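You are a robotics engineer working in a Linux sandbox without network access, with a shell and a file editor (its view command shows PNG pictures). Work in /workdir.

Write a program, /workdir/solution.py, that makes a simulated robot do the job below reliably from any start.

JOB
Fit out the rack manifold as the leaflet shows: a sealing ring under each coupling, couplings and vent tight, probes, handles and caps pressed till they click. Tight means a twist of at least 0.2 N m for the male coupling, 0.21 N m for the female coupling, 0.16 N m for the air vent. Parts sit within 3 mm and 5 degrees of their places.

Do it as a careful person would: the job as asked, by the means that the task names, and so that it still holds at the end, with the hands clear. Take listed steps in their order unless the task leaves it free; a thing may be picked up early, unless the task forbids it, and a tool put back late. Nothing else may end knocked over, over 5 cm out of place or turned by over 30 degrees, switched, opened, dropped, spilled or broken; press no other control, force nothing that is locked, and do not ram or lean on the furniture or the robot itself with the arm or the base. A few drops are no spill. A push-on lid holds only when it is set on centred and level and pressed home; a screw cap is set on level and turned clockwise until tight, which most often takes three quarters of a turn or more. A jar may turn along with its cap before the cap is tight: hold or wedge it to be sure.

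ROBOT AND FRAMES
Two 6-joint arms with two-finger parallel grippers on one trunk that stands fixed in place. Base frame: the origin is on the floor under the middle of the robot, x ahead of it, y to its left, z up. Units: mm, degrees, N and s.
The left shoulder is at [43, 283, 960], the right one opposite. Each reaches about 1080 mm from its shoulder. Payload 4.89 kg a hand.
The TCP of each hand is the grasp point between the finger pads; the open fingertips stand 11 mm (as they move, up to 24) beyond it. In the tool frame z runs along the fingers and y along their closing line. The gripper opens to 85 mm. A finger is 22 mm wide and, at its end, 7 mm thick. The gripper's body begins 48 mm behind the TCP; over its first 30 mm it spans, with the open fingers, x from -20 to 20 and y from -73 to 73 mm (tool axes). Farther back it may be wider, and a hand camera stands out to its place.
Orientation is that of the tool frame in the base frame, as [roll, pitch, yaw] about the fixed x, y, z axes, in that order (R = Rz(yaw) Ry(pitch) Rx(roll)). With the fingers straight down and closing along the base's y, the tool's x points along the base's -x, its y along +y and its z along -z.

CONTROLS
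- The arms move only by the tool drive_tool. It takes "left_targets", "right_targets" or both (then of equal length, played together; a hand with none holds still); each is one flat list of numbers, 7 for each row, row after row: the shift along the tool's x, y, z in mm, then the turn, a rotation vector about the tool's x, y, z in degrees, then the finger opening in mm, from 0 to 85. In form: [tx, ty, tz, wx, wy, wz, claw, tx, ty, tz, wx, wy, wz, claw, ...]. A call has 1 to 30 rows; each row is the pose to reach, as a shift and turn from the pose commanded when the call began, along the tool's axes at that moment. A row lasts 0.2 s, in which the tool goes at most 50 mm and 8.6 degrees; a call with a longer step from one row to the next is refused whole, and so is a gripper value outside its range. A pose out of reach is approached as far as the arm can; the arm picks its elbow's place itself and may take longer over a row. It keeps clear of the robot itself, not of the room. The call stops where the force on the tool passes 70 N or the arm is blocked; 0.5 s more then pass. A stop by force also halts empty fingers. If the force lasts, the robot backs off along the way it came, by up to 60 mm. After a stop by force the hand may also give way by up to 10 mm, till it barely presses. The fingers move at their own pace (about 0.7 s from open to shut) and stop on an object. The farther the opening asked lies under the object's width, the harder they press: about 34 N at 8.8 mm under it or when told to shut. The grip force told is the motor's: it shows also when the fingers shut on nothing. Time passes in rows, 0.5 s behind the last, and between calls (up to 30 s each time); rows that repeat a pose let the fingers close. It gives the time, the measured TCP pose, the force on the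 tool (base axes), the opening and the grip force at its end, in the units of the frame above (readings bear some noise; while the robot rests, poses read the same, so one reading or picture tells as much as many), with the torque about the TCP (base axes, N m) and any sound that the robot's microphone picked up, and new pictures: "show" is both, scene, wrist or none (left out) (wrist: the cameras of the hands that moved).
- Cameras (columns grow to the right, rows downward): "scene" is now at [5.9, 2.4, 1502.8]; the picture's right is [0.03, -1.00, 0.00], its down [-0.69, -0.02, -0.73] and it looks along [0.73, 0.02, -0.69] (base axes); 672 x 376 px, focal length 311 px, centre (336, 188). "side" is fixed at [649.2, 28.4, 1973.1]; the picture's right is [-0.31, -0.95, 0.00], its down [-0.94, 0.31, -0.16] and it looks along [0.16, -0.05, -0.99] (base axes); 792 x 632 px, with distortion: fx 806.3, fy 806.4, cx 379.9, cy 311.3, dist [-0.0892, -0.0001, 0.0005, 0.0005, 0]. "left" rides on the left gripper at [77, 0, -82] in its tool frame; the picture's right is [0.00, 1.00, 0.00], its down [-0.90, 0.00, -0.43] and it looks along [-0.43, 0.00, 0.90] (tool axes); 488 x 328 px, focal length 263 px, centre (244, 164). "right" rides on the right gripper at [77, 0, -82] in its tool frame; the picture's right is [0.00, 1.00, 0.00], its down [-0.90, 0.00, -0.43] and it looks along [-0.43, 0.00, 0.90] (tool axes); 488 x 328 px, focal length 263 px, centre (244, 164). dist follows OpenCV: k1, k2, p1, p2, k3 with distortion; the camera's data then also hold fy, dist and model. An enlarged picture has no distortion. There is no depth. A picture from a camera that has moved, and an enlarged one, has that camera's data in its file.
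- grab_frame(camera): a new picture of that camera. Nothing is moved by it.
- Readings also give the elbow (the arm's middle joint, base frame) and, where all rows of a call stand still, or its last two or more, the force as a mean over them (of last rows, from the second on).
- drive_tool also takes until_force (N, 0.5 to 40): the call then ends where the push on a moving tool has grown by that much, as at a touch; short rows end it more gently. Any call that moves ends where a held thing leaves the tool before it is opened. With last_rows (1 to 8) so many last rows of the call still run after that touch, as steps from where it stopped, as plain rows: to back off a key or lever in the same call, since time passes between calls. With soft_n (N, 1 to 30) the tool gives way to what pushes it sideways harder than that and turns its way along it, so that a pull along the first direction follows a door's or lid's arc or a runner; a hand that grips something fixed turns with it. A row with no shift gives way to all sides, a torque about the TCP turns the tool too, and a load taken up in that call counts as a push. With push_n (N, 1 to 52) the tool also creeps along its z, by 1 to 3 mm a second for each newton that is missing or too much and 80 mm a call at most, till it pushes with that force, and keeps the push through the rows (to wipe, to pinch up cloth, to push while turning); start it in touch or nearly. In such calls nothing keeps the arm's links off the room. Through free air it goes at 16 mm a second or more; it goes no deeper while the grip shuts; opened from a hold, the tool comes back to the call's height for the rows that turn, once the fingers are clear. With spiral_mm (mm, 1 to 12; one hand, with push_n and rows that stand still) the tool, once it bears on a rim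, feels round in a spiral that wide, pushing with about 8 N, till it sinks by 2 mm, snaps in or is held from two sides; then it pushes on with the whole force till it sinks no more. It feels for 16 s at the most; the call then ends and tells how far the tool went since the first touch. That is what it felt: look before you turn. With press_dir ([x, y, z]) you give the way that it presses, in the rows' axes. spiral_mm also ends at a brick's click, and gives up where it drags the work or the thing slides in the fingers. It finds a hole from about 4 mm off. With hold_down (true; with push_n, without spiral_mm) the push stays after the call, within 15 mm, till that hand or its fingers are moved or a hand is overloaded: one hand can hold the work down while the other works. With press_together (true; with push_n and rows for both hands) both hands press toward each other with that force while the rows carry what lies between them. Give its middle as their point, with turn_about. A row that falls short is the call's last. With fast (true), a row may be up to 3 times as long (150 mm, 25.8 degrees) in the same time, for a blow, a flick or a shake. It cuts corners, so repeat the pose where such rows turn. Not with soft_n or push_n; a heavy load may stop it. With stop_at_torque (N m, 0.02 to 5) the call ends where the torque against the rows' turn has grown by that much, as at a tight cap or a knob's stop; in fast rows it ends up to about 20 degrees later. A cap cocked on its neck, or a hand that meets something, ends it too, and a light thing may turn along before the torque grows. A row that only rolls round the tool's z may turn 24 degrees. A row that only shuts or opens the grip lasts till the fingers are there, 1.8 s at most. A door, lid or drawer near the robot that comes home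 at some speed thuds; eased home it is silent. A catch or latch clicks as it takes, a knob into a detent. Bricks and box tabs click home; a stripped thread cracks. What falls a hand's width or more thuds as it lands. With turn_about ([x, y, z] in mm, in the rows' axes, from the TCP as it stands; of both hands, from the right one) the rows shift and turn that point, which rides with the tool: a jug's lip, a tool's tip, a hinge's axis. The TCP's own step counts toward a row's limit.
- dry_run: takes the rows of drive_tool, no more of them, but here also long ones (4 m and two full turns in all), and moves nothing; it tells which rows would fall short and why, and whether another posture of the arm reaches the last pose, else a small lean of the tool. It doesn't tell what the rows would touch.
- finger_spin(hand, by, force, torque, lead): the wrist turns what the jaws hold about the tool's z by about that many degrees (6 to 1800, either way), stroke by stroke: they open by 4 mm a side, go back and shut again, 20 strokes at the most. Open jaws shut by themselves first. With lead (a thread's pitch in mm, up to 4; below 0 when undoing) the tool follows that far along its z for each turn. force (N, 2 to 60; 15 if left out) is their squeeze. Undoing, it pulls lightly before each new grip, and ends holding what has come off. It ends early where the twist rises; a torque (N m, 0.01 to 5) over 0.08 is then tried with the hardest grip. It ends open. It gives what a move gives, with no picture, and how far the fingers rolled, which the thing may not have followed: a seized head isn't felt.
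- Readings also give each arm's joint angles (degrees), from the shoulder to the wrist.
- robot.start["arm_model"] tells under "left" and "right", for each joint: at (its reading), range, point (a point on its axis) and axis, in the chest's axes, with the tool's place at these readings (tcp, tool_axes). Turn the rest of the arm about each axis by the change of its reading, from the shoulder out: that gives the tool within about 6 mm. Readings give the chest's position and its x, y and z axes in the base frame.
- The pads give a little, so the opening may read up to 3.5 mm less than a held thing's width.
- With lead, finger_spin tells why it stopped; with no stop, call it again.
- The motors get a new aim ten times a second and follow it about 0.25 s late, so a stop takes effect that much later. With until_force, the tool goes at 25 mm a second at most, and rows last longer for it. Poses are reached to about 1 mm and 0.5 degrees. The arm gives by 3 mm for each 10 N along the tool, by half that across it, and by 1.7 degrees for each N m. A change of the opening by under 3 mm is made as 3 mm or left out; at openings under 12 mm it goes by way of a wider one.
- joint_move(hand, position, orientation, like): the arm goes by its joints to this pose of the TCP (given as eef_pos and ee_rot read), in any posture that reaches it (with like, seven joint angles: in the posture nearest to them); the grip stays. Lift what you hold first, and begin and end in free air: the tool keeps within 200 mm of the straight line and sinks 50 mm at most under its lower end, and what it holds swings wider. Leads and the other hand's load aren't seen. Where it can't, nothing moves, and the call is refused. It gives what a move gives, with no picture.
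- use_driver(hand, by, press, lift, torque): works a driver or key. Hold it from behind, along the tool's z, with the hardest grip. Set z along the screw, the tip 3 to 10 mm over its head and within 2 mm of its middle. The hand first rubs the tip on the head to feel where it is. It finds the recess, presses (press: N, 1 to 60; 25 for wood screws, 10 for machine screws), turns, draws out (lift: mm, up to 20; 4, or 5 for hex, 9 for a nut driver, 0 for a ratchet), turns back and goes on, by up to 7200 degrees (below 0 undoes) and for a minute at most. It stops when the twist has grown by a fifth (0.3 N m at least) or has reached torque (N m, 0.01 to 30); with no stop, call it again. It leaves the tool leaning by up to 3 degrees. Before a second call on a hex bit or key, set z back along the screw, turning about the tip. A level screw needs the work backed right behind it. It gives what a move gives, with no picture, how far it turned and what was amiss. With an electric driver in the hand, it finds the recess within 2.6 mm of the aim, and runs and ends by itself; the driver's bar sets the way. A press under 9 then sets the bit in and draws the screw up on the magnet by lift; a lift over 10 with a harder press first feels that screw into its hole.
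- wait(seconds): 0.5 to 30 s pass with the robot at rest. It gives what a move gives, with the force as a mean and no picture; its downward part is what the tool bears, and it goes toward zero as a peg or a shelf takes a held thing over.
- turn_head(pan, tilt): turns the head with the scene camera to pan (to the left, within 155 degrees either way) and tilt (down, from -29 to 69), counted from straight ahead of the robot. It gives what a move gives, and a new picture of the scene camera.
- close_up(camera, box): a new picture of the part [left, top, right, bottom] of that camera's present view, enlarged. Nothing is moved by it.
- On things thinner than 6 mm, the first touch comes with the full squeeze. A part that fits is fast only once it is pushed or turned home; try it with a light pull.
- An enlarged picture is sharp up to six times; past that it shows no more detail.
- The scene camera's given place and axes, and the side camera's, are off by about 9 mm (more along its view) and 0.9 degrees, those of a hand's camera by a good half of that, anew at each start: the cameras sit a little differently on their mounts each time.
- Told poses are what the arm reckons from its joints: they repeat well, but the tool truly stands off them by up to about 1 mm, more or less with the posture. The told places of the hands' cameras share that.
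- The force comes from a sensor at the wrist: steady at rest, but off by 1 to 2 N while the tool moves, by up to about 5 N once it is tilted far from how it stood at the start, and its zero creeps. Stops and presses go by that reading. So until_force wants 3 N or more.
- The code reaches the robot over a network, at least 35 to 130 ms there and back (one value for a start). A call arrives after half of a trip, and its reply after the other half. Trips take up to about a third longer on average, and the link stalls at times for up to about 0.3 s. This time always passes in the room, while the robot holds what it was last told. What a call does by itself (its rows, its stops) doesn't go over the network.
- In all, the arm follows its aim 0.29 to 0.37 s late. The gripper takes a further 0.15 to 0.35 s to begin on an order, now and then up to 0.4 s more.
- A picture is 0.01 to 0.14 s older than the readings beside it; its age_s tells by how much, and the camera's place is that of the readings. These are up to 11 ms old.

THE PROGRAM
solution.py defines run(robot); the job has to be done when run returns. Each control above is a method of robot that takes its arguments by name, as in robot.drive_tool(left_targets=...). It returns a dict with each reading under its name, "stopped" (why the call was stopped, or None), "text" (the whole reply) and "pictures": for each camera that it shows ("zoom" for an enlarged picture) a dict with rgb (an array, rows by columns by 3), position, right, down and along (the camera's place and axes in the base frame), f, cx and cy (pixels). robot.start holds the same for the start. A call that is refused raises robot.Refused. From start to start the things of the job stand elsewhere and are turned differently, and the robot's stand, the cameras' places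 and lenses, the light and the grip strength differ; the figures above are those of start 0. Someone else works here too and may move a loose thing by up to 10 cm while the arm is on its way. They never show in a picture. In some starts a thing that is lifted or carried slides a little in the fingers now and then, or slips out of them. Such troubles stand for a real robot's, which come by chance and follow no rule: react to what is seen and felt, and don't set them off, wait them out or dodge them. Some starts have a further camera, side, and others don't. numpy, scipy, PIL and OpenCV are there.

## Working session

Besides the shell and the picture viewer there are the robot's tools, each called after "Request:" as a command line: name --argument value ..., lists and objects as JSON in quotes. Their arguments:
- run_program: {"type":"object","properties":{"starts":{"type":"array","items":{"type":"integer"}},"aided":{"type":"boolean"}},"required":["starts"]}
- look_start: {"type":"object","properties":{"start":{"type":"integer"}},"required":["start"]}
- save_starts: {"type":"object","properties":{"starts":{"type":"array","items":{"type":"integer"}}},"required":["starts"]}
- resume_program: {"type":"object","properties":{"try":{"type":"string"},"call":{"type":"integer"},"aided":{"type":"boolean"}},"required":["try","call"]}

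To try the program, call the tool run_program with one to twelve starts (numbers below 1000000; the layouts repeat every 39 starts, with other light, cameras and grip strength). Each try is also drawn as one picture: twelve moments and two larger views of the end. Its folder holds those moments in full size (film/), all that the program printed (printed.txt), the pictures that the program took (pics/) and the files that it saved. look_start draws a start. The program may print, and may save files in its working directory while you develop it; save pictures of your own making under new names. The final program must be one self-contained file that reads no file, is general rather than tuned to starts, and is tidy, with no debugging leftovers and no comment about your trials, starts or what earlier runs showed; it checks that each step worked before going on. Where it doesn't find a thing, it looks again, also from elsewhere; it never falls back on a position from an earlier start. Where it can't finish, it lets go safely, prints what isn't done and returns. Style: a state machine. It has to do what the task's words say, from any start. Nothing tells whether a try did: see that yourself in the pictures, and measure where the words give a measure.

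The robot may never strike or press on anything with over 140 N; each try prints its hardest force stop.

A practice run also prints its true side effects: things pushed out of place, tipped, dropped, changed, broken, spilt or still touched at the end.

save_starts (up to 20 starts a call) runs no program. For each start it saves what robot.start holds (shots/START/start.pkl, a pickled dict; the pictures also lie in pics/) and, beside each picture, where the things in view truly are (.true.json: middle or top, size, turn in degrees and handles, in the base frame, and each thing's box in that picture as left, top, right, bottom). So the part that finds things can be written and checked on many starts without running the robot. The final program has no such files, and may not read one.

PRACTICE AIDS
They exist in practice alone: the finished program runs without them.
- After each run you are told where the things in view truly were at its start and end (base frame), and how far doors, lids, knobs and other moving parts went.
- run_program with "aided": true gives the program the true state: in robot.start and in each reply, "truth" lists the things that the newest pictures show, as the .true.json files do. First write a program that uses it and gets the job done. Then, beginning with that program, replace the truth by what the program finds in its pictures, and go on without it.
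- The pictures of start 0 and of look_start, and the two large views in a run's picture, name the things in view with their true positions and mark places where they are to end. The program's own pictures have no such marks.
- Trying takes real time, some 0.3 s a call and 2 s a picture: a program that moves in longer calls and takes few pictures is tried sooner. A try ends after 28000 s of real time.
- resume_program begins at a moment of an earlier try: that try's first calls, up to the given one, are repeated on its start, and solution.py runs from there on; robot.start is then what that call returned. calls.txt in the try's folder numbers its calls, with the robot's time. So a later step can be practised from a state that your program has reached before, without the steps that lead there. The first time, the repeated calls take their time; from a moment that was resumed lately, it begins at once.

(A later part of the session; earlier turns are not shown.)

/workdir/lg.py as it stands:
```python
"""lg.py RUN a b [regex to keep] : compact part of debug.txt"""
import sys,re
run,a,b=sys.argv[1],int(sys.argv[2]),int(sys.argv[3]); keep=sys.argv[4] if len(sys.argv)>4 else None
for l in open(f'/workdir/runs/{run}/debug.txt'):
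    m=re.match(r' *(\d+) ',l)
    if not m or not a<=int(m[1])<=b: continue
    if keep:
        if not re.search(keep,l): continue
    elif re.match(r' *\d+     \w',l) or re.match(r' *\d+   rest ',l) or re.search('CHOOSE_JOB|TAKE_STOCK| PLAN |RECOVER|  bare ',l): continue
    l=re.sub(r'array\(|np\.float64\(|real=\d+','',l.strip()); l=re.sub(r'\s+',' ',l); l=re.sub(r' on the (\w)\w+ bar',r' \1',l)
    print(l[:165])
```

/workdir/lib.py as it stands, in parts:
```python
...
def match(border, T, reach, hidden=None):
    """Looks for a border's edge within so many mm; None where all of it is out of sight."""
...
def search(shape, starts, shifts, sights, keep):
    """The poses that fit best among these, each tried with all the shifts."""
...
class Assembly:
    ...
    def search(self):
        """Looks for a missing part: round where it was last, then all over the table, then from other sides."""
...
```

Request:
run_program --starts '[111,112,113,114,115,116,117,118,119,120,121,122]'

```text
start 111: the program ran to its end; ended at 2336 s after 1365 calls; force stops 0; side effects: none; picture: runs/044_start111/film.png
truly, at the start (base frame, mm): rack manifold middle [783.0, 13.0, 777.0], turned -92.0 degrees; small sealing ring middle [747.0, 247.0, 761.0], turned -91.0 degrees; large sealing ring middle [749.0, 302.0, 761.0], turned -91.0 degrees; small sealing ring middle [809.0, 245.0, 761.0], turned -91.0 degrees; large sealing ring middle [811.0, 300.0, 761.0], turned -91.0 degrees; male coupling middle [928.0, -230.0, 752.0], turned -7.0 degrees; small dust cap middle [624.0, -104.0, 750.0], turned 20.0 degrees; female coupling middle [639.0, -239.0, 754.0], turned 121.0 degrees; large dust cap middle [642.0, -322.0, 747.0], turned -55.0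 degrees; temperature probe middle [790.0, 367.0, 759.0], turned -30.0 degrees; valve handle middle [869.0, 316.0, 757.0], turned -14.0 degrees; male coupling middle [914.0, 45.0, 752.0], turned 21.0 degrees; small dust cap middle [957.0, -294.0, 750.0], turned 180.0 degrees; female coupling middle [735.0, -408.0, 754.0], turned -159.0 degrees; large dust cap middle [859.0, -295.0, 757.0], turned -50.0 degrees; temperature probe middle [660.0, 179.0, 749.0], turned 68.0 degrees
truly, at the end (base frame, mm): rack manifold middle [783.0, 12.0, 777.0], turned -92.0 degrees; small sealing ring middle [743.0, 41.0, 806.0], turned -140.0 degrees; large sealing ring middle [739.0, -23.0, 806.0], turned -86.0 degrees; small sealing ring middle [827.0, 38.0, 806.0], turned -141.0 degrees; large sealing ring middle [824.0, -27.0, 806.0], turned -166.0 degrees; male coupling middle [742.0, 42.0, 825.0], turned 26.0 degrees; small dust cap middle [742.0, 42.0, 848.0], turned -15.0 degrees; female coupling middle [740.0, -23.0, 827.0], turned 63.0 degrees; large dust cap middle [740.0, -23.0, 855.0], turned 16.0 degrees; temperature probe middle [738.0, -73.0, 821.0], turned -176.0 degrees; valve handle middle [746.0, 119.0, 812.0], turned -92.0 degrees; male coupling middle [826.0, 38.0, 825.0], turned -23.0 degrees; small dust cap middle [826.0, 38.0, 848.0], turned 138.0 degrees; female coupling middle [824.0, -27.0, 827.0], turned -140.0 degrees; large dust cap middle [824.0, -27.0, 855.0], turned -66.0 degrees; temperature probe middle [822.0, -77.0, 822.0], turned -173.0 degrees
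left: [] setbacks 3

start 112: the program ran to its end; ended at 2631 s after 1536 calls; force stops 0; side effects: none; picture: runs/044_start112/film.png
truly, at the start (base frame, mm): rack manifold middle [790.0, 17.0, 777.0], turned -90.0 degrees; small sealing ring middle [738.0, 245.0, 761.0], turned -90.0 degrees; large sealing ring middle [738.0, 300.0, 761.0], turned -90.0 degrees; small sealing ring middle [800.0, 245.0, 761.0], turned -90.0 degrees; large sealing ring middle [800.0, 300.0, 761.0], turned -90.0 degrees; male coupling middle [735.0, -431.0, 752.0], turned -30.0 degrees; small dust cap middle [592.0, -322.0, 750.0], turned 135.0 degrees; female coupling middle [671.0, -374.0, 754.0], turned -89.0 degrees; large dust cap middle [583.0, -124.0, 747.0], turned 56.0 degrees; temperature probe middle [928.0, 234.0, 749.0], turned 42.0 degrees; valve handle middle [937.0, 172.0, 747.0], turned 65.0 degrees; male coupling middle [906.0, -377.0, 752.0], turned -169.0 degrees; small dust cap middle [905.0, -300.0, 750.0], turned 86.0 degrees; female coupling middle [659.0, -66.0, 754.0], turned -82.0 degrees; large dust cap middle [939.0, -219.0, 747.0], turned -16.0 degrees; temperature probe middle [936.0, 321.0, 749.0], turned -50.0 degrees
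truly, at the end (base frame, mm): rack manifold middle [790.0, 17.0, 777.0], turned -90.0 degrees; small sealing ring middle [748.0, 44.0, 806.0], turned -112.0 degrees; large sealing ring middle [748.0, -20.0, 806.0], turned -166.0 degrees; small sealing ring middle [832.0, 44.0, 806.0], turned -74.0 degrees; large sealing ring middle [832.0, -21.0, 806.0], turned -77.0 degrees; male coupling middle [748.0, 45.0, 825.0], turned -40.0 degrees; small dust cap middle [748.0, 45.0, 848.0], turned -129.0 degrees; female coupling middle [748.0, -20.0, 827.0], turned 67.0 degrees; large dust cap middle [748.0, -20.0, 855.0], turned -175.0 degrees; temperature probe middle [831.0, -71.0, 822.0], turned -27.0 degrees; valve handle middle [748.0, 122.0, 812.0], turned 90.0 degrees; male coupling middle [832.0, 44.0, 825.0], turned 158.0 degrees; small dust cap middle [832.0, 44.0, 848.0], turned -61.0 degrees; female coupling middle [832.0, -21.0, 827.0], turned 65.0 degrees; large dust cap middle [832.0, -21.0, 855.0], turned 32.0 degrees; temperature probe middle [747.0, -70.0, 822.0], turned -14.0 degrees
left: [] setbacks 5

start 113: the program ran to its end; ended at 2297 s after 1331 calls; force stops 0; side effects: none; picture: runs/044_start113/film.png
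truly, at the start (base frame, mm): rack manifold middle [708.0, 55.0, 777.0], turned -151.0 degrees; small sealing ring middle [794.0, 275.0, 761.0], turned -68.0 degrees; large sealing ring middle [774.0, 326.0, 761.0], turned -68.0 degrees; small sealing ring middle [852.0, 298.0, 761.0], turned -68.0 degrees; large sealing ring middle [831.0, 349.0, 761.0], turned -68.0 degrees; male coupling middle [652.0, -282.0, 752.0], turned 22.0 degrees; small dust cap middle [893.0, -230.0, 760.0], turned 121.0 degrees; female coupling middle [646.0, -165.0, 754.0], turned -166.0 degrees; large dust cap middle [699.0, -134.0, 753.0], turned -40.0 degrees; temperature probe middle [904.0, 275.0, 751.0], turned -110.0 degrees; valve handle middle [743.0, 416.0, 754.0], turned -34.0 degrees; male coupling middle [839.0, -248.0, 762.0], turned -61.0 degrees; small dust cap middle [972.0, -75.0, 750.0], turned 65.0 degrees; female coupling middle [933.0, 37.0, 754.0], turned -79.0 degrees; large dust cap middle [826.0, -353.0, 747.0], turned 115.0 degrees; temperature probe middle [956.0, 377.0, 749.0], turned 0.0 degrees
truly, at the end (base frame, mm): rack manifold middle [708.0, 55.0, 777.0], turned -151.0 degrees; small sealing ring middle [753.0, 33.0, 806.0], turned -55.0 degrees; small sealing ring middle [711.0, 105.0, 806.0], turned -109.0 degrees; large sealing ring middle [655.0, 73.0, 806.0], turned -105.0 degrees; male coupling middle [712.0, 106.0, 825.0], turned -92.0 degrees; small dust cap middle [712.0, 105.0, 849.0], turned 147.0 degrees; female coupling middle [655.0, 74.0, 827.0], turned -104.0 degrees; large dust cap middle [655.0, 74.0, 855.0], turned -51.0 degrees; temperature probe middle [653.0, -24.0, 822.0], turned 143.0 degrees; valve handle middle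 [779.0, 143.0, 812.0], turned 29.0 degrees; male coupling middle [753.0, 32.0, 825.0], turned 23.0 degrees; small dust cap middle [753.0, 32.0, 848.0], turned -35.0 degrees; female coupling middle [696.0, 1.0, 827.0], turned -23.0 degrees; large dust cap middle [696.0, 1.0, 855.0], turned 136.0 degrees; temperature probe middle [612.0, 49.0, 822.0], turned -169.0 degrees; valve handle middle [820.0, 70.0, 812.0], turned 29.0 degrees
left: [] setbacks 2

start 114: the program ran to its end; ended at 2425 s after 1353 calls; force stops 0; side effects: none; picture: runs/044_start114/film.png
truly, at the start (base frame, mm): rack manifold middle [726.0, -38.0, 777.0], turned 105.0 degrees; small sealing ring middle [755.0, 212.0, 761.0], turned -93.0 degrees; large sealing ring middle [758.0, 267.0, 761.0], turned -93.0 degrees; small sealing ring middle [817.0, 209.0, 761.0], turned -93.0 degrees; large sealing ring middle [819.0, 264.0, 761.0], turned -93.0 degrees; male coupling middle [890.0, -178.0, 752.0], turned -107.0 degrees; small dust cap middle [885.0, 58.0, 750.0], turned -89.0 degrees; female coupling middle [856.0, -439.0, 754.0], turned -7.0 degrees; large dust cap middle [636.0, -365.0, 747.0], turned -27.0 degrees; temperature probe middle [928.0, -1.0, 749.0], turned 35.0 degrees; valve handle middle [670.0, 205.0, 747.0], turned 166.0 degrees; male coupling middle [917.0, -345.0, 753.0], turned 10.0 degrees; small dust cap middle [682.0, -396.0, 750.0], turned -96.0 degrees; female coupling middle [920.0, -397.0, 754.0], turned 117.0 degrees; large dust cap middle [827.0, -255.0, 757.0], turned 9.0 degrees; temperature probe middle [926.0, 177.0, 749.0], turned 99.0 degrees
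truly, at the end (base frame, mm): rack manifold middle [726.0, -39.0, 777.0], turned 105.0 degrees; small sealing ring middle [693.0, -78.0, 806.0], turned -117.0 degrees; large sealing ring middle [676.0, -14.0, 806.0], turned -116.0 degrees; small sealing ring middle [774.0, -55.0, 806.0], turned -63.0 degrees; large sealing ring middle [757.0, 8.0, 806.0], turned -157.0 degrees; male coupling middle [774.0, -55.0, 825.0], turned -97.0 degrees; small dust cap middle [774.0, -55.0, 848.0], turned -76.0 degrees; female coupling middle [757.0, 8.0, 827.0], turned 113.0 degrees; large dust cap middle [757.0, 8.0, 855.0], turned 69.0 degrees; temperature probe middle [663.0, 34.0, 822.0], turned -137.0 degrees; valve handle middle [795.0, -129.0, 812.0], turned 104.0 degrees; male coupling middle [693.0, -77.0, 825.0], turned 102.0 degrees; small dust cap middle [693.0, -77.0, 848.0], turned -129.0 degrees; female coupling middle [676.0, -14.0, 827.0], turned 101.0 degrees; large dust cap middle [676.0, -14.0, 855.0], turned -16.0 degrees; temperature probe middle [744.0, 56.0, 822.0], turned 19.0 degrees
left: [] setbacks 2

start 115: the program ran to its end; ended at 2893 s after 1701 calls; force stops 0; side effects: none; picture: runs/044_start115/film.png
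truly, at the start (base frame, mm): rack manifold middle [840.0, -33.0, 777.0], turned -90.0 degrees; small sealing ring middle [791.0, 192.0, 761.0], turned -95.0 degrees; large sealing ring middle [796.0, 246.0, 761.0], turned -95.0 degrees; small sealing ring middle [853.0, 187.0, 761.0], turned -95.0 degrees; large sealing ring middle [858.0, 242.0, 761.0], turned -95.0 degrees; male coupling middle [712.0, -338.0, 752.0], turned -57.0 degrees; small dust cap middle [1021.0, -307.0, 750.0], turned -13.0 degrees; female coupling middle [702.0, -125.0, 754.0], turned -142.0 degrees; large dust cap middle [707.0, -243.0, 747.0], turned -157.0 degrees; temperature probe middle [965.0, -72.0, 749.0], turned 135.0 degrees; valve handle middle [714.0, 150.0, 747.0], turned 51.0 degrees; male coupling middle [778.0, -215.0, 752.0], turned 47.0 degrees; small dust cap middle [858.0, -400.0, 760.0], turned -100.0 degrees; female coupling middle [983.0, -361.0, 755.0], turned 26.0 degrees; large dust cap middle [841.0, -301.0, 757.0], turned -90.0 degrees; temperature probe middle [795.0, 354.0, 749.0], turned -149.0 degrees
truly, at the end (base frame, mm): rack manifold middle [805.0, -49.0, 777.0], turned -89.0 degrees; small sealing ring middle [762.0, -21.0, 806.0], turned -157.0 degrees; large sealing ring middle [847.0, -85.0, 806.0], turned -86.0 degrees; small sealing ring middle [847.0, -20.0, 806.0], turned -78.0 degrees; large sealing ring middle [763.0, -86.0, 806.0], turned 4.0 degrees; male coupling middle [762.0, -21.0, 825.0], turned 89.0 degrees; small dust cap middle [762.0, -21.0, 848.0], turned -100.0 degrees; female coupling middle [763.0, -86.0, 827.0], turned -32.0 degrees; large dust cap middle [763.0, -86.0, 855.0], turned -117.0 degrees; temperature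 probe middle [847.0, -135.0, 822.0], turned -171.0 degrees; valve handle middle [761.0, 56.0, 812.0], turned -89.0 degrees; male coupling middle [846.0, -20.0, 825.0], turned 135.0 degrees; small dust cap middle [846.0, -20.0, 848.0], turned -25.0 degrees; female coupling middle [847.0, -85.0, 827.0], turned -172.0 degrees; large dust cap middle [847.0, -85.0, 855.0], turned -46.0 degrees; temperature probe middle [763.0, -136.0, 822.0], turned -140.0 degrees
left: [] setbacks 4

start 116: the program ran to its end; ended at 2472 s after 1391 calls; force stops 0; side effects: none; picture: runs/044_start116/film.png
truly, at the start (base frame, mm): rack manifold middle [687.0, 9.0, 777.0], turned -126.0 degrees; small sealing ring middle [743.0, 258.0, 761.0], turned -90.0 degrees; large sealing ring middle [743.0, 313.0, 761.0], turned -90.0 degrees; small sealing ring middle [805.0, 257.0, 761.0], turned -90.0 degrees; large sealing ring middle [805.0, 312.0, 761.0], turned -90.0 degrees; male coupling middle [904.0, -116.0, 752.0], turned -23.0 degrees; small dust cap middle [925.0, -250.0, 760.0], turned 149.0 degrees; female coupling middle [884.0, -347.0, 764.0], turned 43.0 degrees; large dust cap middle [606.0, -328.0, 747.0], turned -7.0 degrees; temperature probe middle [793.0, 386.0, 759.0], turned -177.0 degrees; valve handle middle [946.0, 255.0, 747.0], turned 146.0 degrees; male coupling middle [893.0, 86.0, 752.0], turned -141.0 degrees; small dust cap middle [855.0, -244.0, 760.0], turned 94.0 degrees; female coupling middle [677.0, -398.0, 754.0], turned -87.0 degrees; large dust cap middle [932.0, -30.0, 747.0], turned 78.0 degrees; temperature probe middle [673.0, 383.0, 749.0], turned -57.0 degrees
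truly, at the end (base frame, mm): rack manifold middle [687.0, 9.0, 777.0], turned -126.0 degrees; small sealing ring middle [737.0, 7.0, 806.0], turned -69.0 degrees; large sealing ring middle [699.0, -45.0, 806.0], turned -174.0 degrees; small sealing ring middle [669.0, 57.0, 806.0], turned -118.0 degrees; large sealing ring middle [631.0, 4.0, 806.0], turned -98.0 degrees; male coupling middle [669.0, 57.0, 825.0], turned -74.0 degrees; small dust cap middle [669.0, 57.0, 848.0], turned -174.0 degrees; female coupling middle [631.0, 4.0, 827.0], turned 119.0 degrees; large dust cap middle [631.0, 4.0, 855.0], turned -166.0 degrees; temperature probe middle [602.0, -37.0, 822.0], turned -176.0 degrees; valve handle middle [715.0, 119.0, 812.0], turned -126.0 degrees; male coupling middle [737.0, 7.0, 825.0], turned -4.0 degrees; small dust cap middle [737.0, 7.0, 848.0], turned 4.0 degrees; female coupling middle [699.0, -45.0, 827.0], turned 132.0 degrees; large dust cap middle [699.0, -45.0, 855.0], turned -13.0 degrees; temperature probe middle [670.0, -86.0, 822.0], turned 152.0 degrees
left: [] setbacks 1

start 117: the program ran to its end; ended at 2286 s after 1307 calls; force stops 0; side effects: none; picture: runs/044_start117/film.png
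truly, at the start (base frame, mm): rack manifold middle [790.0, 17.0, 777.0], turned -90.0 degrees; small sealing ring middle [701.0, 271.0, 761.0], turned -84.0 degrees; large sealing ring middle [695.0, 326.0, 761.0], turned -84.0 degrees; small sealing ring middle [763.0, 278.0, 761.0], turned -84.0 degrees; large sealing ring middle [756.0, 333.0, 761.0], turned -84.0 degrees; male coupling middle [915.0, -64.0, 752.0], turned 124.0 degrees; small dust cap middle [615.0, -246.0, 750.0], turned 22.0 degrees; female coupling middle [842.0, -290.0, 764.0], turned -27.0 degrees; large dust cap middle [976.0, -380.0, 747.0], turned 54.0 degrees; temperature probe middle [937.0, 214.0, 749.0], turned -119.0 degrees; valve handle middle [940.0, 299.0, 747.0], turned -136.0 degrees; male coupling middle [727.0, -285.0, 762.0], turned 163.0 degrees; small dust cap middle [940.0, -131.0, 750.0], turned 136.0 degrees; female coupling middle [831.0, -204.0, 764.0], turned -111.0 degrees; large dust cap middle [925.0, -236.0, 747.0], turned -154.0 degrees; temperature probe middle [821.0, 268.0, 759.0], turned 171.0 degrees
truly, at the end (base frame, mm): rack manifold middle [790.0, 17.0, 777.0], turned -90.0 degrees; small sealing ring middle [748.0, 45.0, 806.0], turned -135.0 degrees; large sealing ring middle [748.0, -20.0, 806.0], turned -47.0 degrees; small sealing ring middle [832.0, 45.0, 806.0], turned -64.0 degrees; large sealing ring middle [832.0, -20.0, 806.0], turned -137.0 degrees; male coupling middle [748.0, 45.0, 825.0], turned -119.0 degrees; small dust cap middle [748.0, 45.0, 848.0], turned 86.0 degrees; female coupling middle [748.0, -20.0, 827.0], turned -5.0 degrees; large dust cap middle [748.0, -20.0, 855.0], turned 92.0 degrees; temperature probe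 middle [832.0, -70.0, 822.0], turned -178.0 degrees; valve handle middle [748.0, 122.0, 812.0], turned -91.0 degrees; male coupling middle [832.0, 45.0, 825.0], turned 149.0 degrees; small dust cap middle [832.0, 45.0, 848.0], turned -175.0 degrees; female coupling middle [832.0, -20.0, 827.0], turned 6.0 degrees; large dust cap middle [832.0, -20.0, 855.0], turned -178.0 degrees; temperature probe middle [748.0, -70.0, 822.0], turned -172.0 degrees
left: [] setbacks 1

start 118: the program ran to its end; ended at 2334 s after 1302 calls; force stops 0; side effects: none; picture: runs/044_start118/film.png
truly, at the start (base frame, mm): rack manifold middle [790.0, 117.0, 777.0], turned -90.0 degrees; small sealing ring middle [738.0, 345.0, 761.0], turned -90.0 degrees; large sealing ring middle [738.0, 400.0, 761.0], turned -90.0 degrees; small sealing ring middle [800.0, 345.0, 761.0], turned -90.0 degrees; large sealing ring middle [800.0, 400.0, 761.0], turned -90.0 degrees; male coupling middle [648.0, -116.0, 752.0], turned -110.0 degrees; small dust cap middle [811.0, -204.0, 760.0], turned -160.0 degrees; female coupling middle [646.0, 41.0, 754.0], turned -71.0 degrees; large dust cap middle [762.0, -154.0, 757.0], turned 11.0 degrees; temperature probe middle [686.0, 513.0, 749.0], turned -73.0 degrees; valve handle middle [927.0, 387.0, 747.0], turned 19.0 degrees; male coupling middle [943.0, -223.0, 752.0], turned -93.0 degrees; small dust cap middle [791.0, -312.0, 750.0], turned 117.0 degrees; female coupling middle [647.0, -32.0, 754.0], turned 160.0 degrees; large dust cap middle [551.0, -166.0, 747.0], turned 163.0 degrees; temperature probe middle [839.0, 346.0, 759.0], turned -89.0 degrees
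truly, at the end (base frame, mm): rack manifold middle [790.0, 117.0, 777.0], turned -90.0 degrees; small sealing ring middle [748.0, 145.0, 806.0], turned -135.0 degrees; large sealing ring middle [748.0, 80.0, 806.0], turned -169.0 degrees; small sealing ring middle [832.0, 145.0, 806.0], turned -131.0 degrees; large sealing ring middle [832.0, 80.0, 806.0], turned -148.0 degrees; male coupling middle [748.0, 145.0, 825.0], turned -139.0 degrees; small dust cap middle [748.0, 145.0, 848.0], turned -111.0 degrees; female coupling middle [748.0, 80.0, 827.0], turned -45.0 degrees; large dust cap middle [748.0, 80.0, 855.0], turned -12.0 degrees; temperature probe middle [748.0, 30.0, 822.0], turned 174.0 degrees; valve handle middle [748.0, 222.0, 812.0], turned -90.0 degrees; male coupling middle [832.0, 145.0, 825.0], turned 25.0 degrees; small dust cap middle [832.0, 145.0, 848.0], turned 48.0 degrees; female coupling middle [832.0, 80.0, 827.0], turned 34.0 degrees; large dust cap middle [832.0, 80.0, 855.0], turned 124.0 degrees; temperature probe middle [832.0, 30.0, 822.0], turned -177.0 degrees
left: [] setbacks 0

start 119: the program ran to its end; ended at 2269 s after 1289 calls; force stops 0; side effects: none; picture: runs/044_start119/film.png
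truly, at the start (base frame, mm): rack manifold middle [791.0, 18.0, 777.0], turned 176.0 degrees; small sealing ring middle [788.0, 245.0, 761.0], turned -90.0 degrees; large sealing ring middle [788.0, 300.0, 761.0], turned -90.0 degrees; small sealing ring middle [850.0, 245.0, 761.0], turned -90.0 degrees; large sealing ring middle [850.0, 300.0, 761.0], turned -90.0 degrees; male coupling middle [803.0, -258.0, 763.0], turned 49.0 degrees; small dust cap middle [1038.0, -180.0, 750.0], turned 153.0 degrees; female coupling middle [702.0, -257.0, 754.0], turned 7.0 degrees; large dust cap middle [696.0, -360.0, 747.0], turned -86.0 degrees; temperature probe middle [813.0, 421.0, 749.0], turned -96.0 degrees; valve handle middle [703.0, 233.0, 747.0], turned 5.0 degrees; male coupling middle [969.0, -384.0, 752.0], turned 118.0 degrees; small dust cap middle [714.0, -172.0, 750.0], turned 29.0 degrees; female coupling middle [987.0, -225.0, 755.0], turned 135.0 degrees; large dust cap middle [897.0, -238.0, 757.0], turned 17.0 degrees; temperature probe middle [915.0, 380.0, 759.0], turned 25.0 degrees
truly, at the end (base frame, mm): rack manifold middle [749.0, 10.0, 777.0], turned 176.0 degrees; small sealing ring middle [774.0, -34.0, 806.0], turned -150.0 degrees; large sealing ring middle [709.0, -29.0, 806.0], turned -122.0 degrees; small sealing ring middle [780.0, 50.0, 806.0], turned -112.0 degrees; large sealing ring middle [715.0, 55.0, 806.0], turned -68.0 degrees; male coupling middle [780.0, 50.0, 825.0], turned 15.0 degrees; small dust cap middle [780.0, 50.0, 848.0], turned 172.0 degrees; female coupling middle [715.0, 55.0, 827.0], turned 20.0 degrees; large dust cap middle [715.0, 55.0, 855.0], turned -120.0 degrees; temperature probe middle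 [659.0, -25.0, 822.0], turned -102.0 degrees; valve handle middle [857.0, 44.0, 812.0], turned -5.0 degrees; male coupling middle [774.0, -34.0, 825.0], turned -97.0 degrees; small dust cap middle [774.0, -34.0, 848.0], turned 44.0 degrees; female coupling middle [709.0, -29.0, 827.0], turned 91.0 degrees; large dust cap middle [709.0, -29.0, 855.0], turned -7.0 degrees; temperature probe middle [665.0, 59.0, 822.0], turned 126.0 degrees
left: [] setbacks 2

start 120: the program ran to its end; ended at 2380 s after 1349 calls; force stops 0; side effects: none; picture: runs/044_start120/film.png
truly, at the start (base frame, mm): rack manifold middle [824.0, 10.0, 777.0], turned 95.0 degrees; small sealing ring middle [721.0, 249.0, 761.0], turned -92.0 degrees; large sealing ring middle [723.0, 304.0, 761.0], turned -92.0 degrees; small sealing ring middle [783.0, 247.0, 761.0], turned -92.0 degrees; large sealing ring middle [785.0, 302.0, 761.0], turned -92.0 degrees; male coupling middle [826.0, -296.0, 762.0], turned 43.0 degrees; small dust cap middle [949.0, -76.0, 750.0], turned 174.0 degrees; female coupling middle [736.0, -402.0, 754.0], turned 114.0 degrees; large dust cap middle [593.0, -100.0, 747.0], turned 36.0 degrees; temperature probe middle [663.0, 154.0, 749.0], turned 113.0 degrees; valve handle middle [897.0, 225.0, 749.0], turned -6.0 degrees; male coupling middle [926.0, -191.0, 752.0], turned 100.0 degrees; small dust cap middle [960.0, -338.0, 750.0], turned 105.0 degrees; female coupling middle [697.0, -71.0, 754.0], turned 179.0 degrees; large dust cap middle [969.0, -280.0, 747.0], turned -86.0 degrees; temperature probe middle [644.0, 196.0, 749.0], turned -109.0 degrees
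truly, at the end (base frame, mm): rack manifold middle [806.0, -6.0, 777.0], turned 95.0 degrees; small sealing ring middle [850.0, -31.0, 806.0], turned -141.0 degrees; large sealing ring middle [844.0, 33.0, 806.0], turned -157.0 degrees; small sealing ring middle [766.0, -38.0, 806.0], turned -76.0 degrees; large sealing ring middle [761.0, 27.0, 806.0], turned -107.0 degrees; male coupling middle [850.0, -31.0, 825.0], turned 15.0 degrees; small dust cap middle [850.0, -31.0, 848.0], turned 73.0 degrees; female coupling middle [845.0, 34.0, 827.0], turned 150.0 degrees; large dust cap middle [845.0, 34.0, 855.0], turned 61.0 degrees; temperature probe middle [757.0, 77.0, 822.0], turned -173.0 degrees; valve handle middle [856.0, -108.0, 812.0], turned 95.0 degrees; male coupling middle [766.0, -38.0, 825.0], turned -45.0 degrees; small dust cap middle [766.0, -38.0, 848.0], turned 71.0 degrees; female coupling middle [761.0, 27.0, 827.0], turned 110.0 degrees; large dust cap middle [761.0, 27.0, 855.0], turned -89.0 degrees; temperature probe middle [841.0, 84.0, 822.0], turned 72.0 degrees
left: [] setbacks 0

start 121: the program ran to its end; ended at 2369 s after 1364 calls; force stops 0; side effects: none; picture: runs/044_start121/film.png
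truly, at the start (base frame, mm): rack manifold middle [724.0, 127.0, 777.0], turned 173.0 degrees; small sealing ring middle [807.0, 342.0, 761.0], turned -79.0 degrees; large sealing ring middle [797.0, 396.0, 761.0], turned -79.0 degrees; small sealing ring middle [868.0, 354.0, 761.0], turned -79.0 degrees; large sealing ring middle [857.0, 408.0, 761.0], turned -79.0 degrees; male coupling middle [806.0, -44.0, 752.0], turned 64.0 degrees; small dust cap middle [912.0, -165.0, 760.0], turned 139.0 degrees; female coupling middle [815.0, -100.0, 764.0], turned 11.0 degrees; large dust cap middle [691.0, -129.0, 747.0], turned -122.0 degrees; temperature probe middle [693.0, 382.0, 749.0], turned 100.0 degrees; valve handle middle [703.0, 438.0, 747.0], turned -99.0 degrees; male coupling middle [985.0, -110.0, 752.0], turned -169.0 degrees; small dust cap middle [884.0, -16.0, 750.0], turned 65.0 degrees; female coupling middle [934.0, -254.0, 764.0], turned -27.0 degrees; large dust cap middle [968.0, 63.0, 747.0], turned -146.0 degrees; temperature probe middle [986.0, 371.0, 749.0], turned 141.0 degrees
truly, at the end (base frame, mm): rack manifold middle [724.0, 126.0, 777.0], turned 174.0 degrees; small sealing ring middle [747.0, 81.0, 806.0], turned -58.0 degrees; large sealing ring middle [682.0, 88.0, 806.0], turned -130.0 degrees; small sealing ring middle [756.0, 164.0, 806.0], turned -126.0 degrees; large sealing ring middle [691.0, 171.0, 806.0], turned -150.0 degrees; male coupling middle [756.0, 164.0, 825.0], turned 52.0 degrees; small dust cap middle [756.0, 164.0, 848.0], turned 62.0 degrees; female coupling middle [692.0, 171.0, 827.0], turned 88.0 degrees; large dust cap middle [692.0, 171.0, 855.0], turned -69.0 degrees; temperature probe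 middle [633.0, 93.0, 822.0], turned -88.0 degrees; valve handle middle [833.0, 156.0, 812.0], turned -7.0 degrees; male coupling middle [747.0, 81.0, 825.0], turned 4.0 degrees; small dust cap middle [747.0, 81.0, 848.0], turned -174.0 degrees; female coupling middle [682.0, 88.0, 827.0], turned -43.0 degrees; large dust cap middle [682.0, 88.0, 855.0], turned -25.0 degrees; temperature probe middle [642.0, 177.0, 821.0], turned -160.0 degrees
left: [] setbacks 1

start 122: the program ran to its end; ended at 2249 s after 1232 calls; force stops 0; side effects: none; picture: runs/044_start122/film.png
truly, at the start (base frame, mm): rack manifold middle [790.0, -33.0, 777.0], turned -90.0 degrees; small sealing ring middle [700.0, 193.0, 761.0], turned -77.0 degrees; large sealing ring middle [688.0, 247.0, 761.0], turned -77.0 degrees; small sealing ring middle [760.0, 207.0, 761.0], turned -77.0 degrees; large sealing ring middle [748.0, 261.0, 761.0], turned -77.0 degrees; male coupling middle [668.0, -81.0, 752.0], turned -4.0 degrees; small dust cap middle [662.0, -212.0, 750.0], turned 44.0 degrees; female coupling middle [925.0, -398.0, 754.0], turned 110.0 degrees; large dust cap middle [802.0, -461.0, 747.0], turned 11.0 degrees; temperature probe middle [986.0, -135.0, 749.0], turned -166.0 degrees; valve handle middle [784.0, 147.0, 747.0], turned -178.0 degrees; male coupling middle [706.0, -257.0, 762.0], turned -111.0 degrees; small dust cap middle [595.0, -306.0, 750.0], turned 43.0 degrees; female coupling middle [850.0, -257.0, 764.0], turned 143.0 degrees; large dust cap middle [914.0, -169.0, 747.0], turned -136.0 degrees; temperature probe middle [960.0, 105.0, 749.0], turned -103.0 degrees
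truly, at the end (base frame, mm): rack manifold middle [790.0, -33.0, 777.0], turned -90.0 degrees; small sealing ring middle [748.0, -4.0, 806.0], turned -92.0 degrees; large sealing ring middle [748.0, -70.0, 806.0], turned -129.0 degrees; small sealing ring middle [831.0, -5.0, 806.0], turned -132.0 degrees; large sealing ring middle [831.0, -70.0, 806.0], turned -87.0 degrees; male coupling middle [748.0, -5.0, 825.0], turned -52.0 degrees; small dust cap middle [748.0, -5.0, 848.0], turned 24.0 degrees; female coupling middle [748.0, -70.0, 827.0], turned 99.0 degrees; large dust cap middle [748.0, -70.0, 855.0], turned 38.0 degrees; temperature probe middle [831.0, -120.0, 822.0], turned 172.0 degrees; valve handle middle [748.0, 72.0, 812.0], turned -90.0 degrees; male coupling middle [832.0, -5.0, 825.0], turned 124.0 degrees; small dust cap middle [832.0, -5.0, 849.0], turned 76.0 degrees; female coupling middle [832.0, -70.0, 827.0], turned 102.0 degrees; large dust cap middle [832.0, -70.0, 855.0], turned -107.0 degrees; temperature probe middle [747.0, -120.0, 822.0], turned 112.0 degrees
left: [] setbacks 1
```

```bash
cd /workdir; grep -c CRASH runs/044_*/debug.txt | grep -v ":0"; grep SETBACK runs/044_*/debug.txt | sed 's/runs.044_start//; s/.debug.txt//; s/arm was stopped: stopped in row . ([a-z]* hand)//; s/ on the \(.\)[a-z]* bar/ \1/g' | cut -c1-120; grep -E "  ring |FIT .*|large ring" runs/044_start113/debug.txt | grep -E "  ring " | cut -c1-100
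```

```text
111: 522 SETBACK MOVE_PART blue male coupling s | the right : the held thing left the tool; the commanded pose is now th
111: 666 SETBACK MOVE_PART blue female coupling s | the right : the held thing left the tool; the commanded pose is now 
111: 989 SETBACK FIT red handle r | the left : the held thing left the tool; the commanded pose is now the measured one
112: 431 SETBACK MOVE_PART red male coupling r | the right : the held thing left the tool; the commanded pose is now the
112: 850 SETBACK MOVE_PART white probe r | the left arm was stopped: stopped in row 17 (left hand): the held thing left 
112: 958 SETBACK FIT white probe s | the white probe is not where it was
112: 977 SETBACK FIT white probe s | the left : the held thing left the tool; the commanded pose is now the measured one
112:1439 SETBACK FIT blue large cap s | the right : the held thing left the tool; the commanded pose is now the measured
113: 609 SETBACK FIT blue female coupling s | the blue female coupling s does not go in
113: 854 SETBACK FIT white probe s | the white probe s does not go in
114: 485 SETBACK MOVE_PART blue male coupling s | the right : the held thing left the tool; the commanded pose is now th
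114: 508 SETBACK MOVE_PART blue male coupling s | the right : the held thing left the tool; the commanded pose is now th
115: 397 SETBACK FIT green small ring r | the right : the held thing left the tool; the commanded pose is now the measur
115: 738 SETBACK FIT blue male coupling s | the right : the held thing left the tool; the commanded pose is now the meas
115: 811 SETBACK FIT blue male coupling s | the place for the blue male coupling s is not where it was
115:1011 SETBACK FIT blue female coupling s | the right : the held thing left the tool; the commanded pose is now the me
116:1267 SETBACK FIT blue large cap s | the right : the held thing left the tool; the commanded pose is now the measured
117: 905 SETBACK MOVE_PART red handle r | the left arm was stopped: stopped in row 12 (left hand): the held thing left t
119: 672 SETBACK MOVE_PART brass air vent r | the right arm was stopped: stopped in row 19 (right hand): the held thing 
119: 695 SETBACK MOVE_PART brass air vent r | the right : the held thing left the tool; the commanded pose is now the me
121: 960 SETBACK FIT red handle r | the fingers did not close on the red handle
122: 393 SETBACK FIT orange large ring r | the right : the held thing left the tool; the commanded pose is now the measu
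 234   ring [-0.95 -1.01  0.  ] q 0.51
 271   ring [-0.3   0.22  0.  ] q 0.63
 306   ring [0.   0.08 0.  ] q 0.71
 337   ring [-0.63  0.13  0.  ] q 0.56
 378   ring [-1.2  -0.39  0.  ] q 0.52
 435   ring [-0.05  0.21  0.  ] q 0.63
 528   ring [0.19 0.09 0.  ] q 0.70
 584   ring [-0.91 -0.78  0.  ] q 0.48
 625   ring [ 0.61 -0.86  0.  ] q 0.61
```

View /workdir/runs/044_start113/film.png

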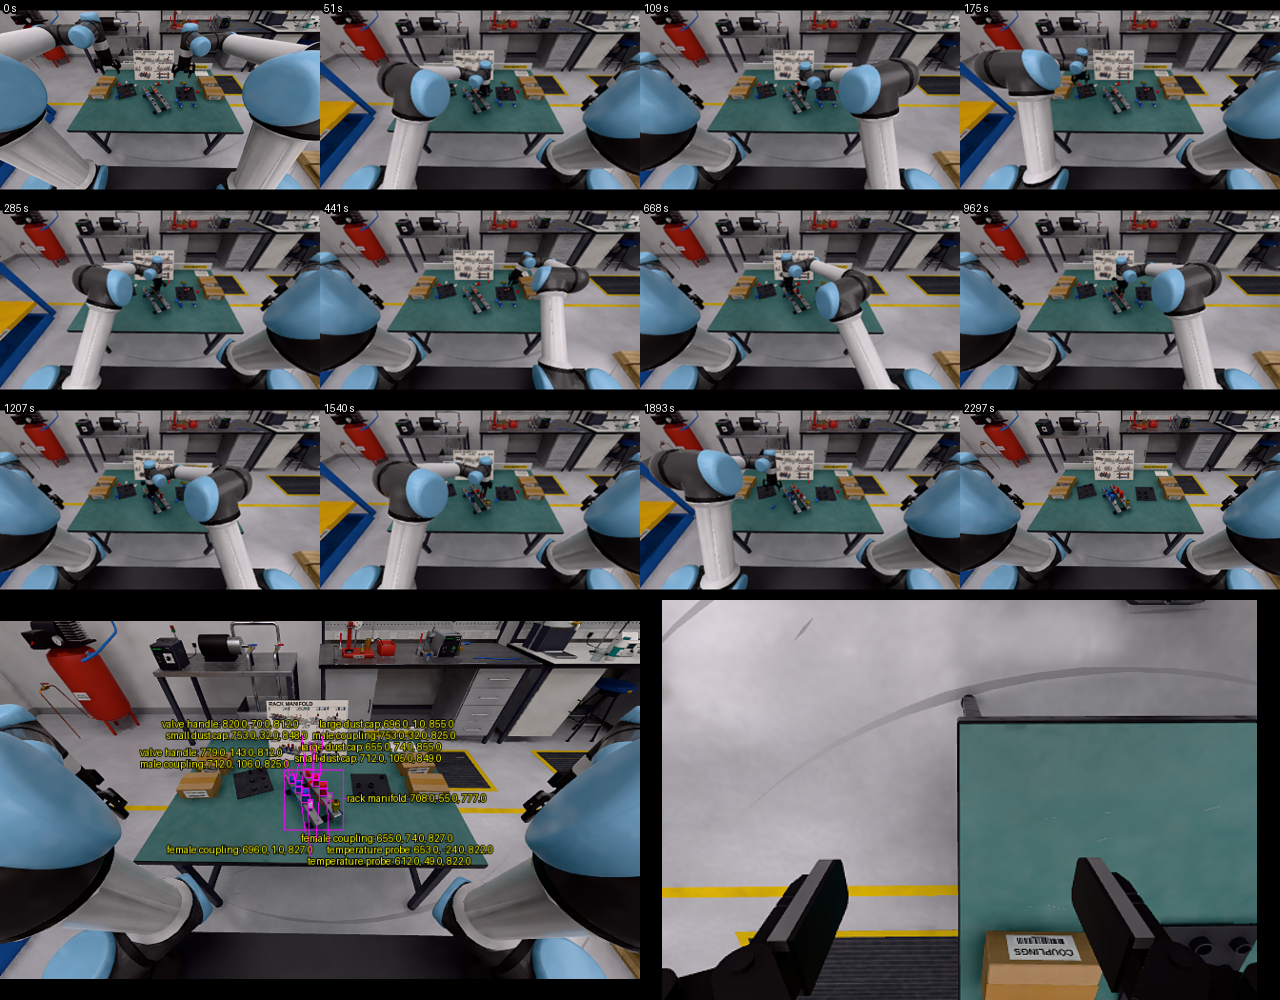

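```bash
cd /workdir && cat > t46.py <<'E'
import glob,re,collections
G=[]; per=collections.Counter(); runs=0
for f in sorted(glob.glob('runs/0[2-4]*/debug.txt')):
    r=f.split('/')[1]
    if r[:3] not in('027','030','035','039','042','044'): continue
    cur=None; per[r]+=0
    for l in open(f):
        m=re.match(r'\s*(\d+)\s+grip \w+ (.*?) width (\S+) of (\S+) force (\S+) tilt (\d+) cost (\S+) patch on pad \[(.*?)\]',l)
        if m: cur=dict(kind=m[2],w=float(m[4]),f=float(m[5]),tilt=int(m[6]),patch=[float(x) for x in m[8].split()],slip=0,r=r,n=int(m[1])); G.append(cur)
        if 'SETBACK' in l and ('left the tool' in l or 'slipped' in l) and cur: cur['slip']=1; per[r]+=1; cur['row']=re.search(r'row (\d+)',l) and int(re.search(r'row (\d+)',l)[1]); cur['dn']=int(l.split()[0])-cur['n']
S=collections.defaultdict(list)
for g in G: S[g['kind'],g['w'],g['tilt']>3].append(g['slip'])
for k,v in sorted(S.items()): print(k,sum(v),len(v))
print(sorted(collections.Counter(per.values()).items()))
print(collections.Counter(g['dn'] for g in G if g['slip']))
print('after slip',[ (b['slip']) for a,b in zip(G,G[1:]) if a['slip'] and a['r']==b['r']].count(1), sum(g['slip'] for g in G))
E
python3 t46.py
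```

```text
('air vent', 32.0, False) 5 77
('air vent', 32.0, True) 5 96
('air vent', 63.5, True) 0 4
('female coupling', 24.6, True) 0 2
('female coupling', 28.6, False) 5 165
('female coupling', 28.6, True) 2 165
('female coupling', 61.0, False) 1 5
('female coupling', 61.0, True) 0 3
('handle', 15.0, False) 3 148
('handle', 15.0, True) 0 1
('handle', 20.0, False) 0 33
('handle', 20.0, True) 1 12
('handle', 50.0, False) 1 36
('handle', 50.0, True) 5 152
('large cap', 32.0, False) 4 165
('large cap', 32.0, True) 0 43
('large ring', 29.0, False) 6 171
('large ring', 29.0, True) 0 1
('male coupling', 12.0, False) 0 11
('male coupling', 12.0, True) 7 181
('male coupling', 16.4, False) 0 4
('male coupling', 16.4, True) 0 4
('male coupling', 22.0, False) 4 154
('male coupling', 22.0, True) 0 15
('male coupling', 57.0, True) 0 8
('probe', 18.0, False) 3 39
('probe', 18.0, True) 7 181
('probe', 55.0, False) 0 9
('probe', 55.0, True) 0 7
('small cap', 20.0, True) 0 1
('small cap', 21.0, False) 3 163
('small cap', 21.0, True) 1 63
('small ring', 24.4, False) 6 155
('small ring', 24.4, True) 0 1
[(0, 38), (1, 13), (2, 12), (3, 5), (4, 3), (5, 1)]
Counter({4: 38, 2: 26, 7: 2, 6: 2, 1: 1})
after slip 4 69
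```

```bash
cd /workdir && python3 lg.py 044_start113 580 612 | cut -c1-170; python3 lg.py 044_start113 828 900 'place|lowered|in hand|SETB|grip' | cut -c1-170; python3 lg.py 044_start115 790 812 | cut -c1-150; python3 lg.py 044_start121 950 962 | cut -c1-170
```

```text
582 located blue female coupling ([ 562.11, -219.08, 769.78]), [ 0., -0., 1.]), 0.83)
582 FIT right t=1032 
584 place blue female coupling s [-0.63 0.72 0. ] q 0.70
584 ring [-0.91 -0.78 0. ] q 0.48
586 pre-grasp blue female coupling q 0.83 seen 1.00 moved 0.2 turn 0.0
592 grip blue female coupling width 28.3 of 28.6 force 33.9 tilt 0 cost 0.2 patch on pad [ 0. 0. -8.5] miss [ 0.1 0.83 -0.05]
595 in hand blue female coupling q 0.16 near 0.17 far 0.28 shift 0.3 [0. 0.13 0.18] axis [ 0. -0. 0.]
597 in hand blue female coupling q 0.12 near 0.16 far 0.20 shift 0.8 [-0.03 0.11 0.69] axis [ 0. -0. 0.]
604 lowered blue female coupling s left 11.6 of 10.5 [-0.32 -0.87] F [-0.6 -3.1 0.3]
606 lowered blue female coupling s left 11.6 of 10.5 [-0.32 -0.87] F [-3.7 -3.8 2.5]
607 lowered blue female coupling s left 11.4 of 10.5 [-0.42 -0.97] F [-0.7 -1.1 0.7] it sank and bears again, or i
608 lowered blue female coupling s left 11.3 of 10.5 [-0.62 -1.07] F [1. 1.2 0.6] it sank and bears again, or i
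609 SETBACK FIT blue female coupling s | the blue female coupling s does not go in
611 in hand blue female coupling q 0.28 near 0.29 far 0.58 shift 5.2 [-1.16 0.76 3.72] axis [ 3.21 -0.13 0.11]
838 place white probe s [-0.11 -0.5 0. ] q 0.86
844 grip white probe width 17.5 of 18 force 35.8 tilt 30 cost 5.3 patch on pad [-0. 0. -1.5] miss [0.04 0.2 0.14]
847 in hand white probe q 0.17 near 0.18 far 0.17 shift 0.8 [-0.75 -0.12 -0.02] axis [ 0.2 0.27 -0.34]
849 in hand white probe q 0.36 near 0.41 far 0.40 shift 0.9 [-0.02 -0.27 1.02] axis [-0.32 0.15 0.56]
851 lowered white probe s left 18.5 of 19.8 [-0.81 0.05] F [-0.9 -0.9 -5.2]
853 lowered white probe s left 1.2 of 19.8 [-0.81 0.65] F [-2.4 -0.5 -0.9]
854 SETBACK FIT white probe s | the white probe s does not go in
856 in hand white probe q 0.14 near 0.14 far 0.15 shift 1.1 [-0.76 -0.19 -0.52] axis [ 0.47 0.2 -0.79]
870 place white probe s [-0.56 0.09 0. ] q 0.95
877 grip white probe width 17.5 of 18 force 29.8 tilt 30 cost 5.2 patch on pad [-0. -0. -1.5] miss [ 0.27 0.12 -0.16]
880 in hand white probe q 0.16 near 0.19 far 0.20 shift 0.7 [-0.36 -0.23 -0.42] axis [ 0.38 0.21 -0.65]
882 in hand white probe q 0.45 near 0.48 far 0.48 shift 0.3 [-0.12 -0.17 0.52] axis [ 0.16 0.19 -0.27]
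887 lowered white probe s left 18.0 of 19.8 [ 0.15 -0.07] F [ 0.1 -0.4 -4.7]
889 lowered white probe s left 5.9 of 19.8 [-0.55 0.03] F [ 0.4 0. -4.4]
792 in hand blue male coupling q 0.10 near 0.36 far 0.26 shift 2.5 [-1.53 0.02 -0.61] axis [-0.18 0.07 -0.5 ]
794 in hand blue male coupling q 0.53 near 0.64 far 0.64 shift 0.9 [ 0.4 0.2 -0.31] axis [-0.1 0.9 -0.25]
796 set down blue male coupling True dz -0.1 F [-0.3 -0.6 2.7] tilt 69 [556.31 -54.53 798.81]
799 LOCATE right blue male coupling s t=1219 
805 located blue male coupling ([541.08, -59.59, 768.07]), [-0., -0., 1.]), 0.85)
805 FIT right t=1224 
807 place blue male coupling s [-0.39 2.33 0. ] q 0.30
809 place blue male coupling s [1.94 2.17 0. ] q 0.42
811 place blue male coupling s [0.34 4.1 0. ] q 0.37
811 SETBACK FIT blue male coupling s | the place for the blue male coupling s is not where it was
811 SPOT_MANIFOLD right t=1233 
950 located red handle ([598.82, 339.48, 751.17]), [-0., -0., 1.]), 0.74)
950 FIT left t=1750 
952 place red handle r [ 0.17 -0.12 -0. ] q 0.53
954 pre-grasp red handle q 0.69 seen 1.00 moved 0.2 turn 0.0
958 grip red handle width 6.8 of 15 force 0.1 tilt 0 cost 0.4 patch on pad [ 0. 0. -3.2] miss [ 0.69 0.12 -0.13]
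960 SETBACK FIT red handle r | the fingers did not close on the red handle
960 LOCATE left red handle r t=1767 
```

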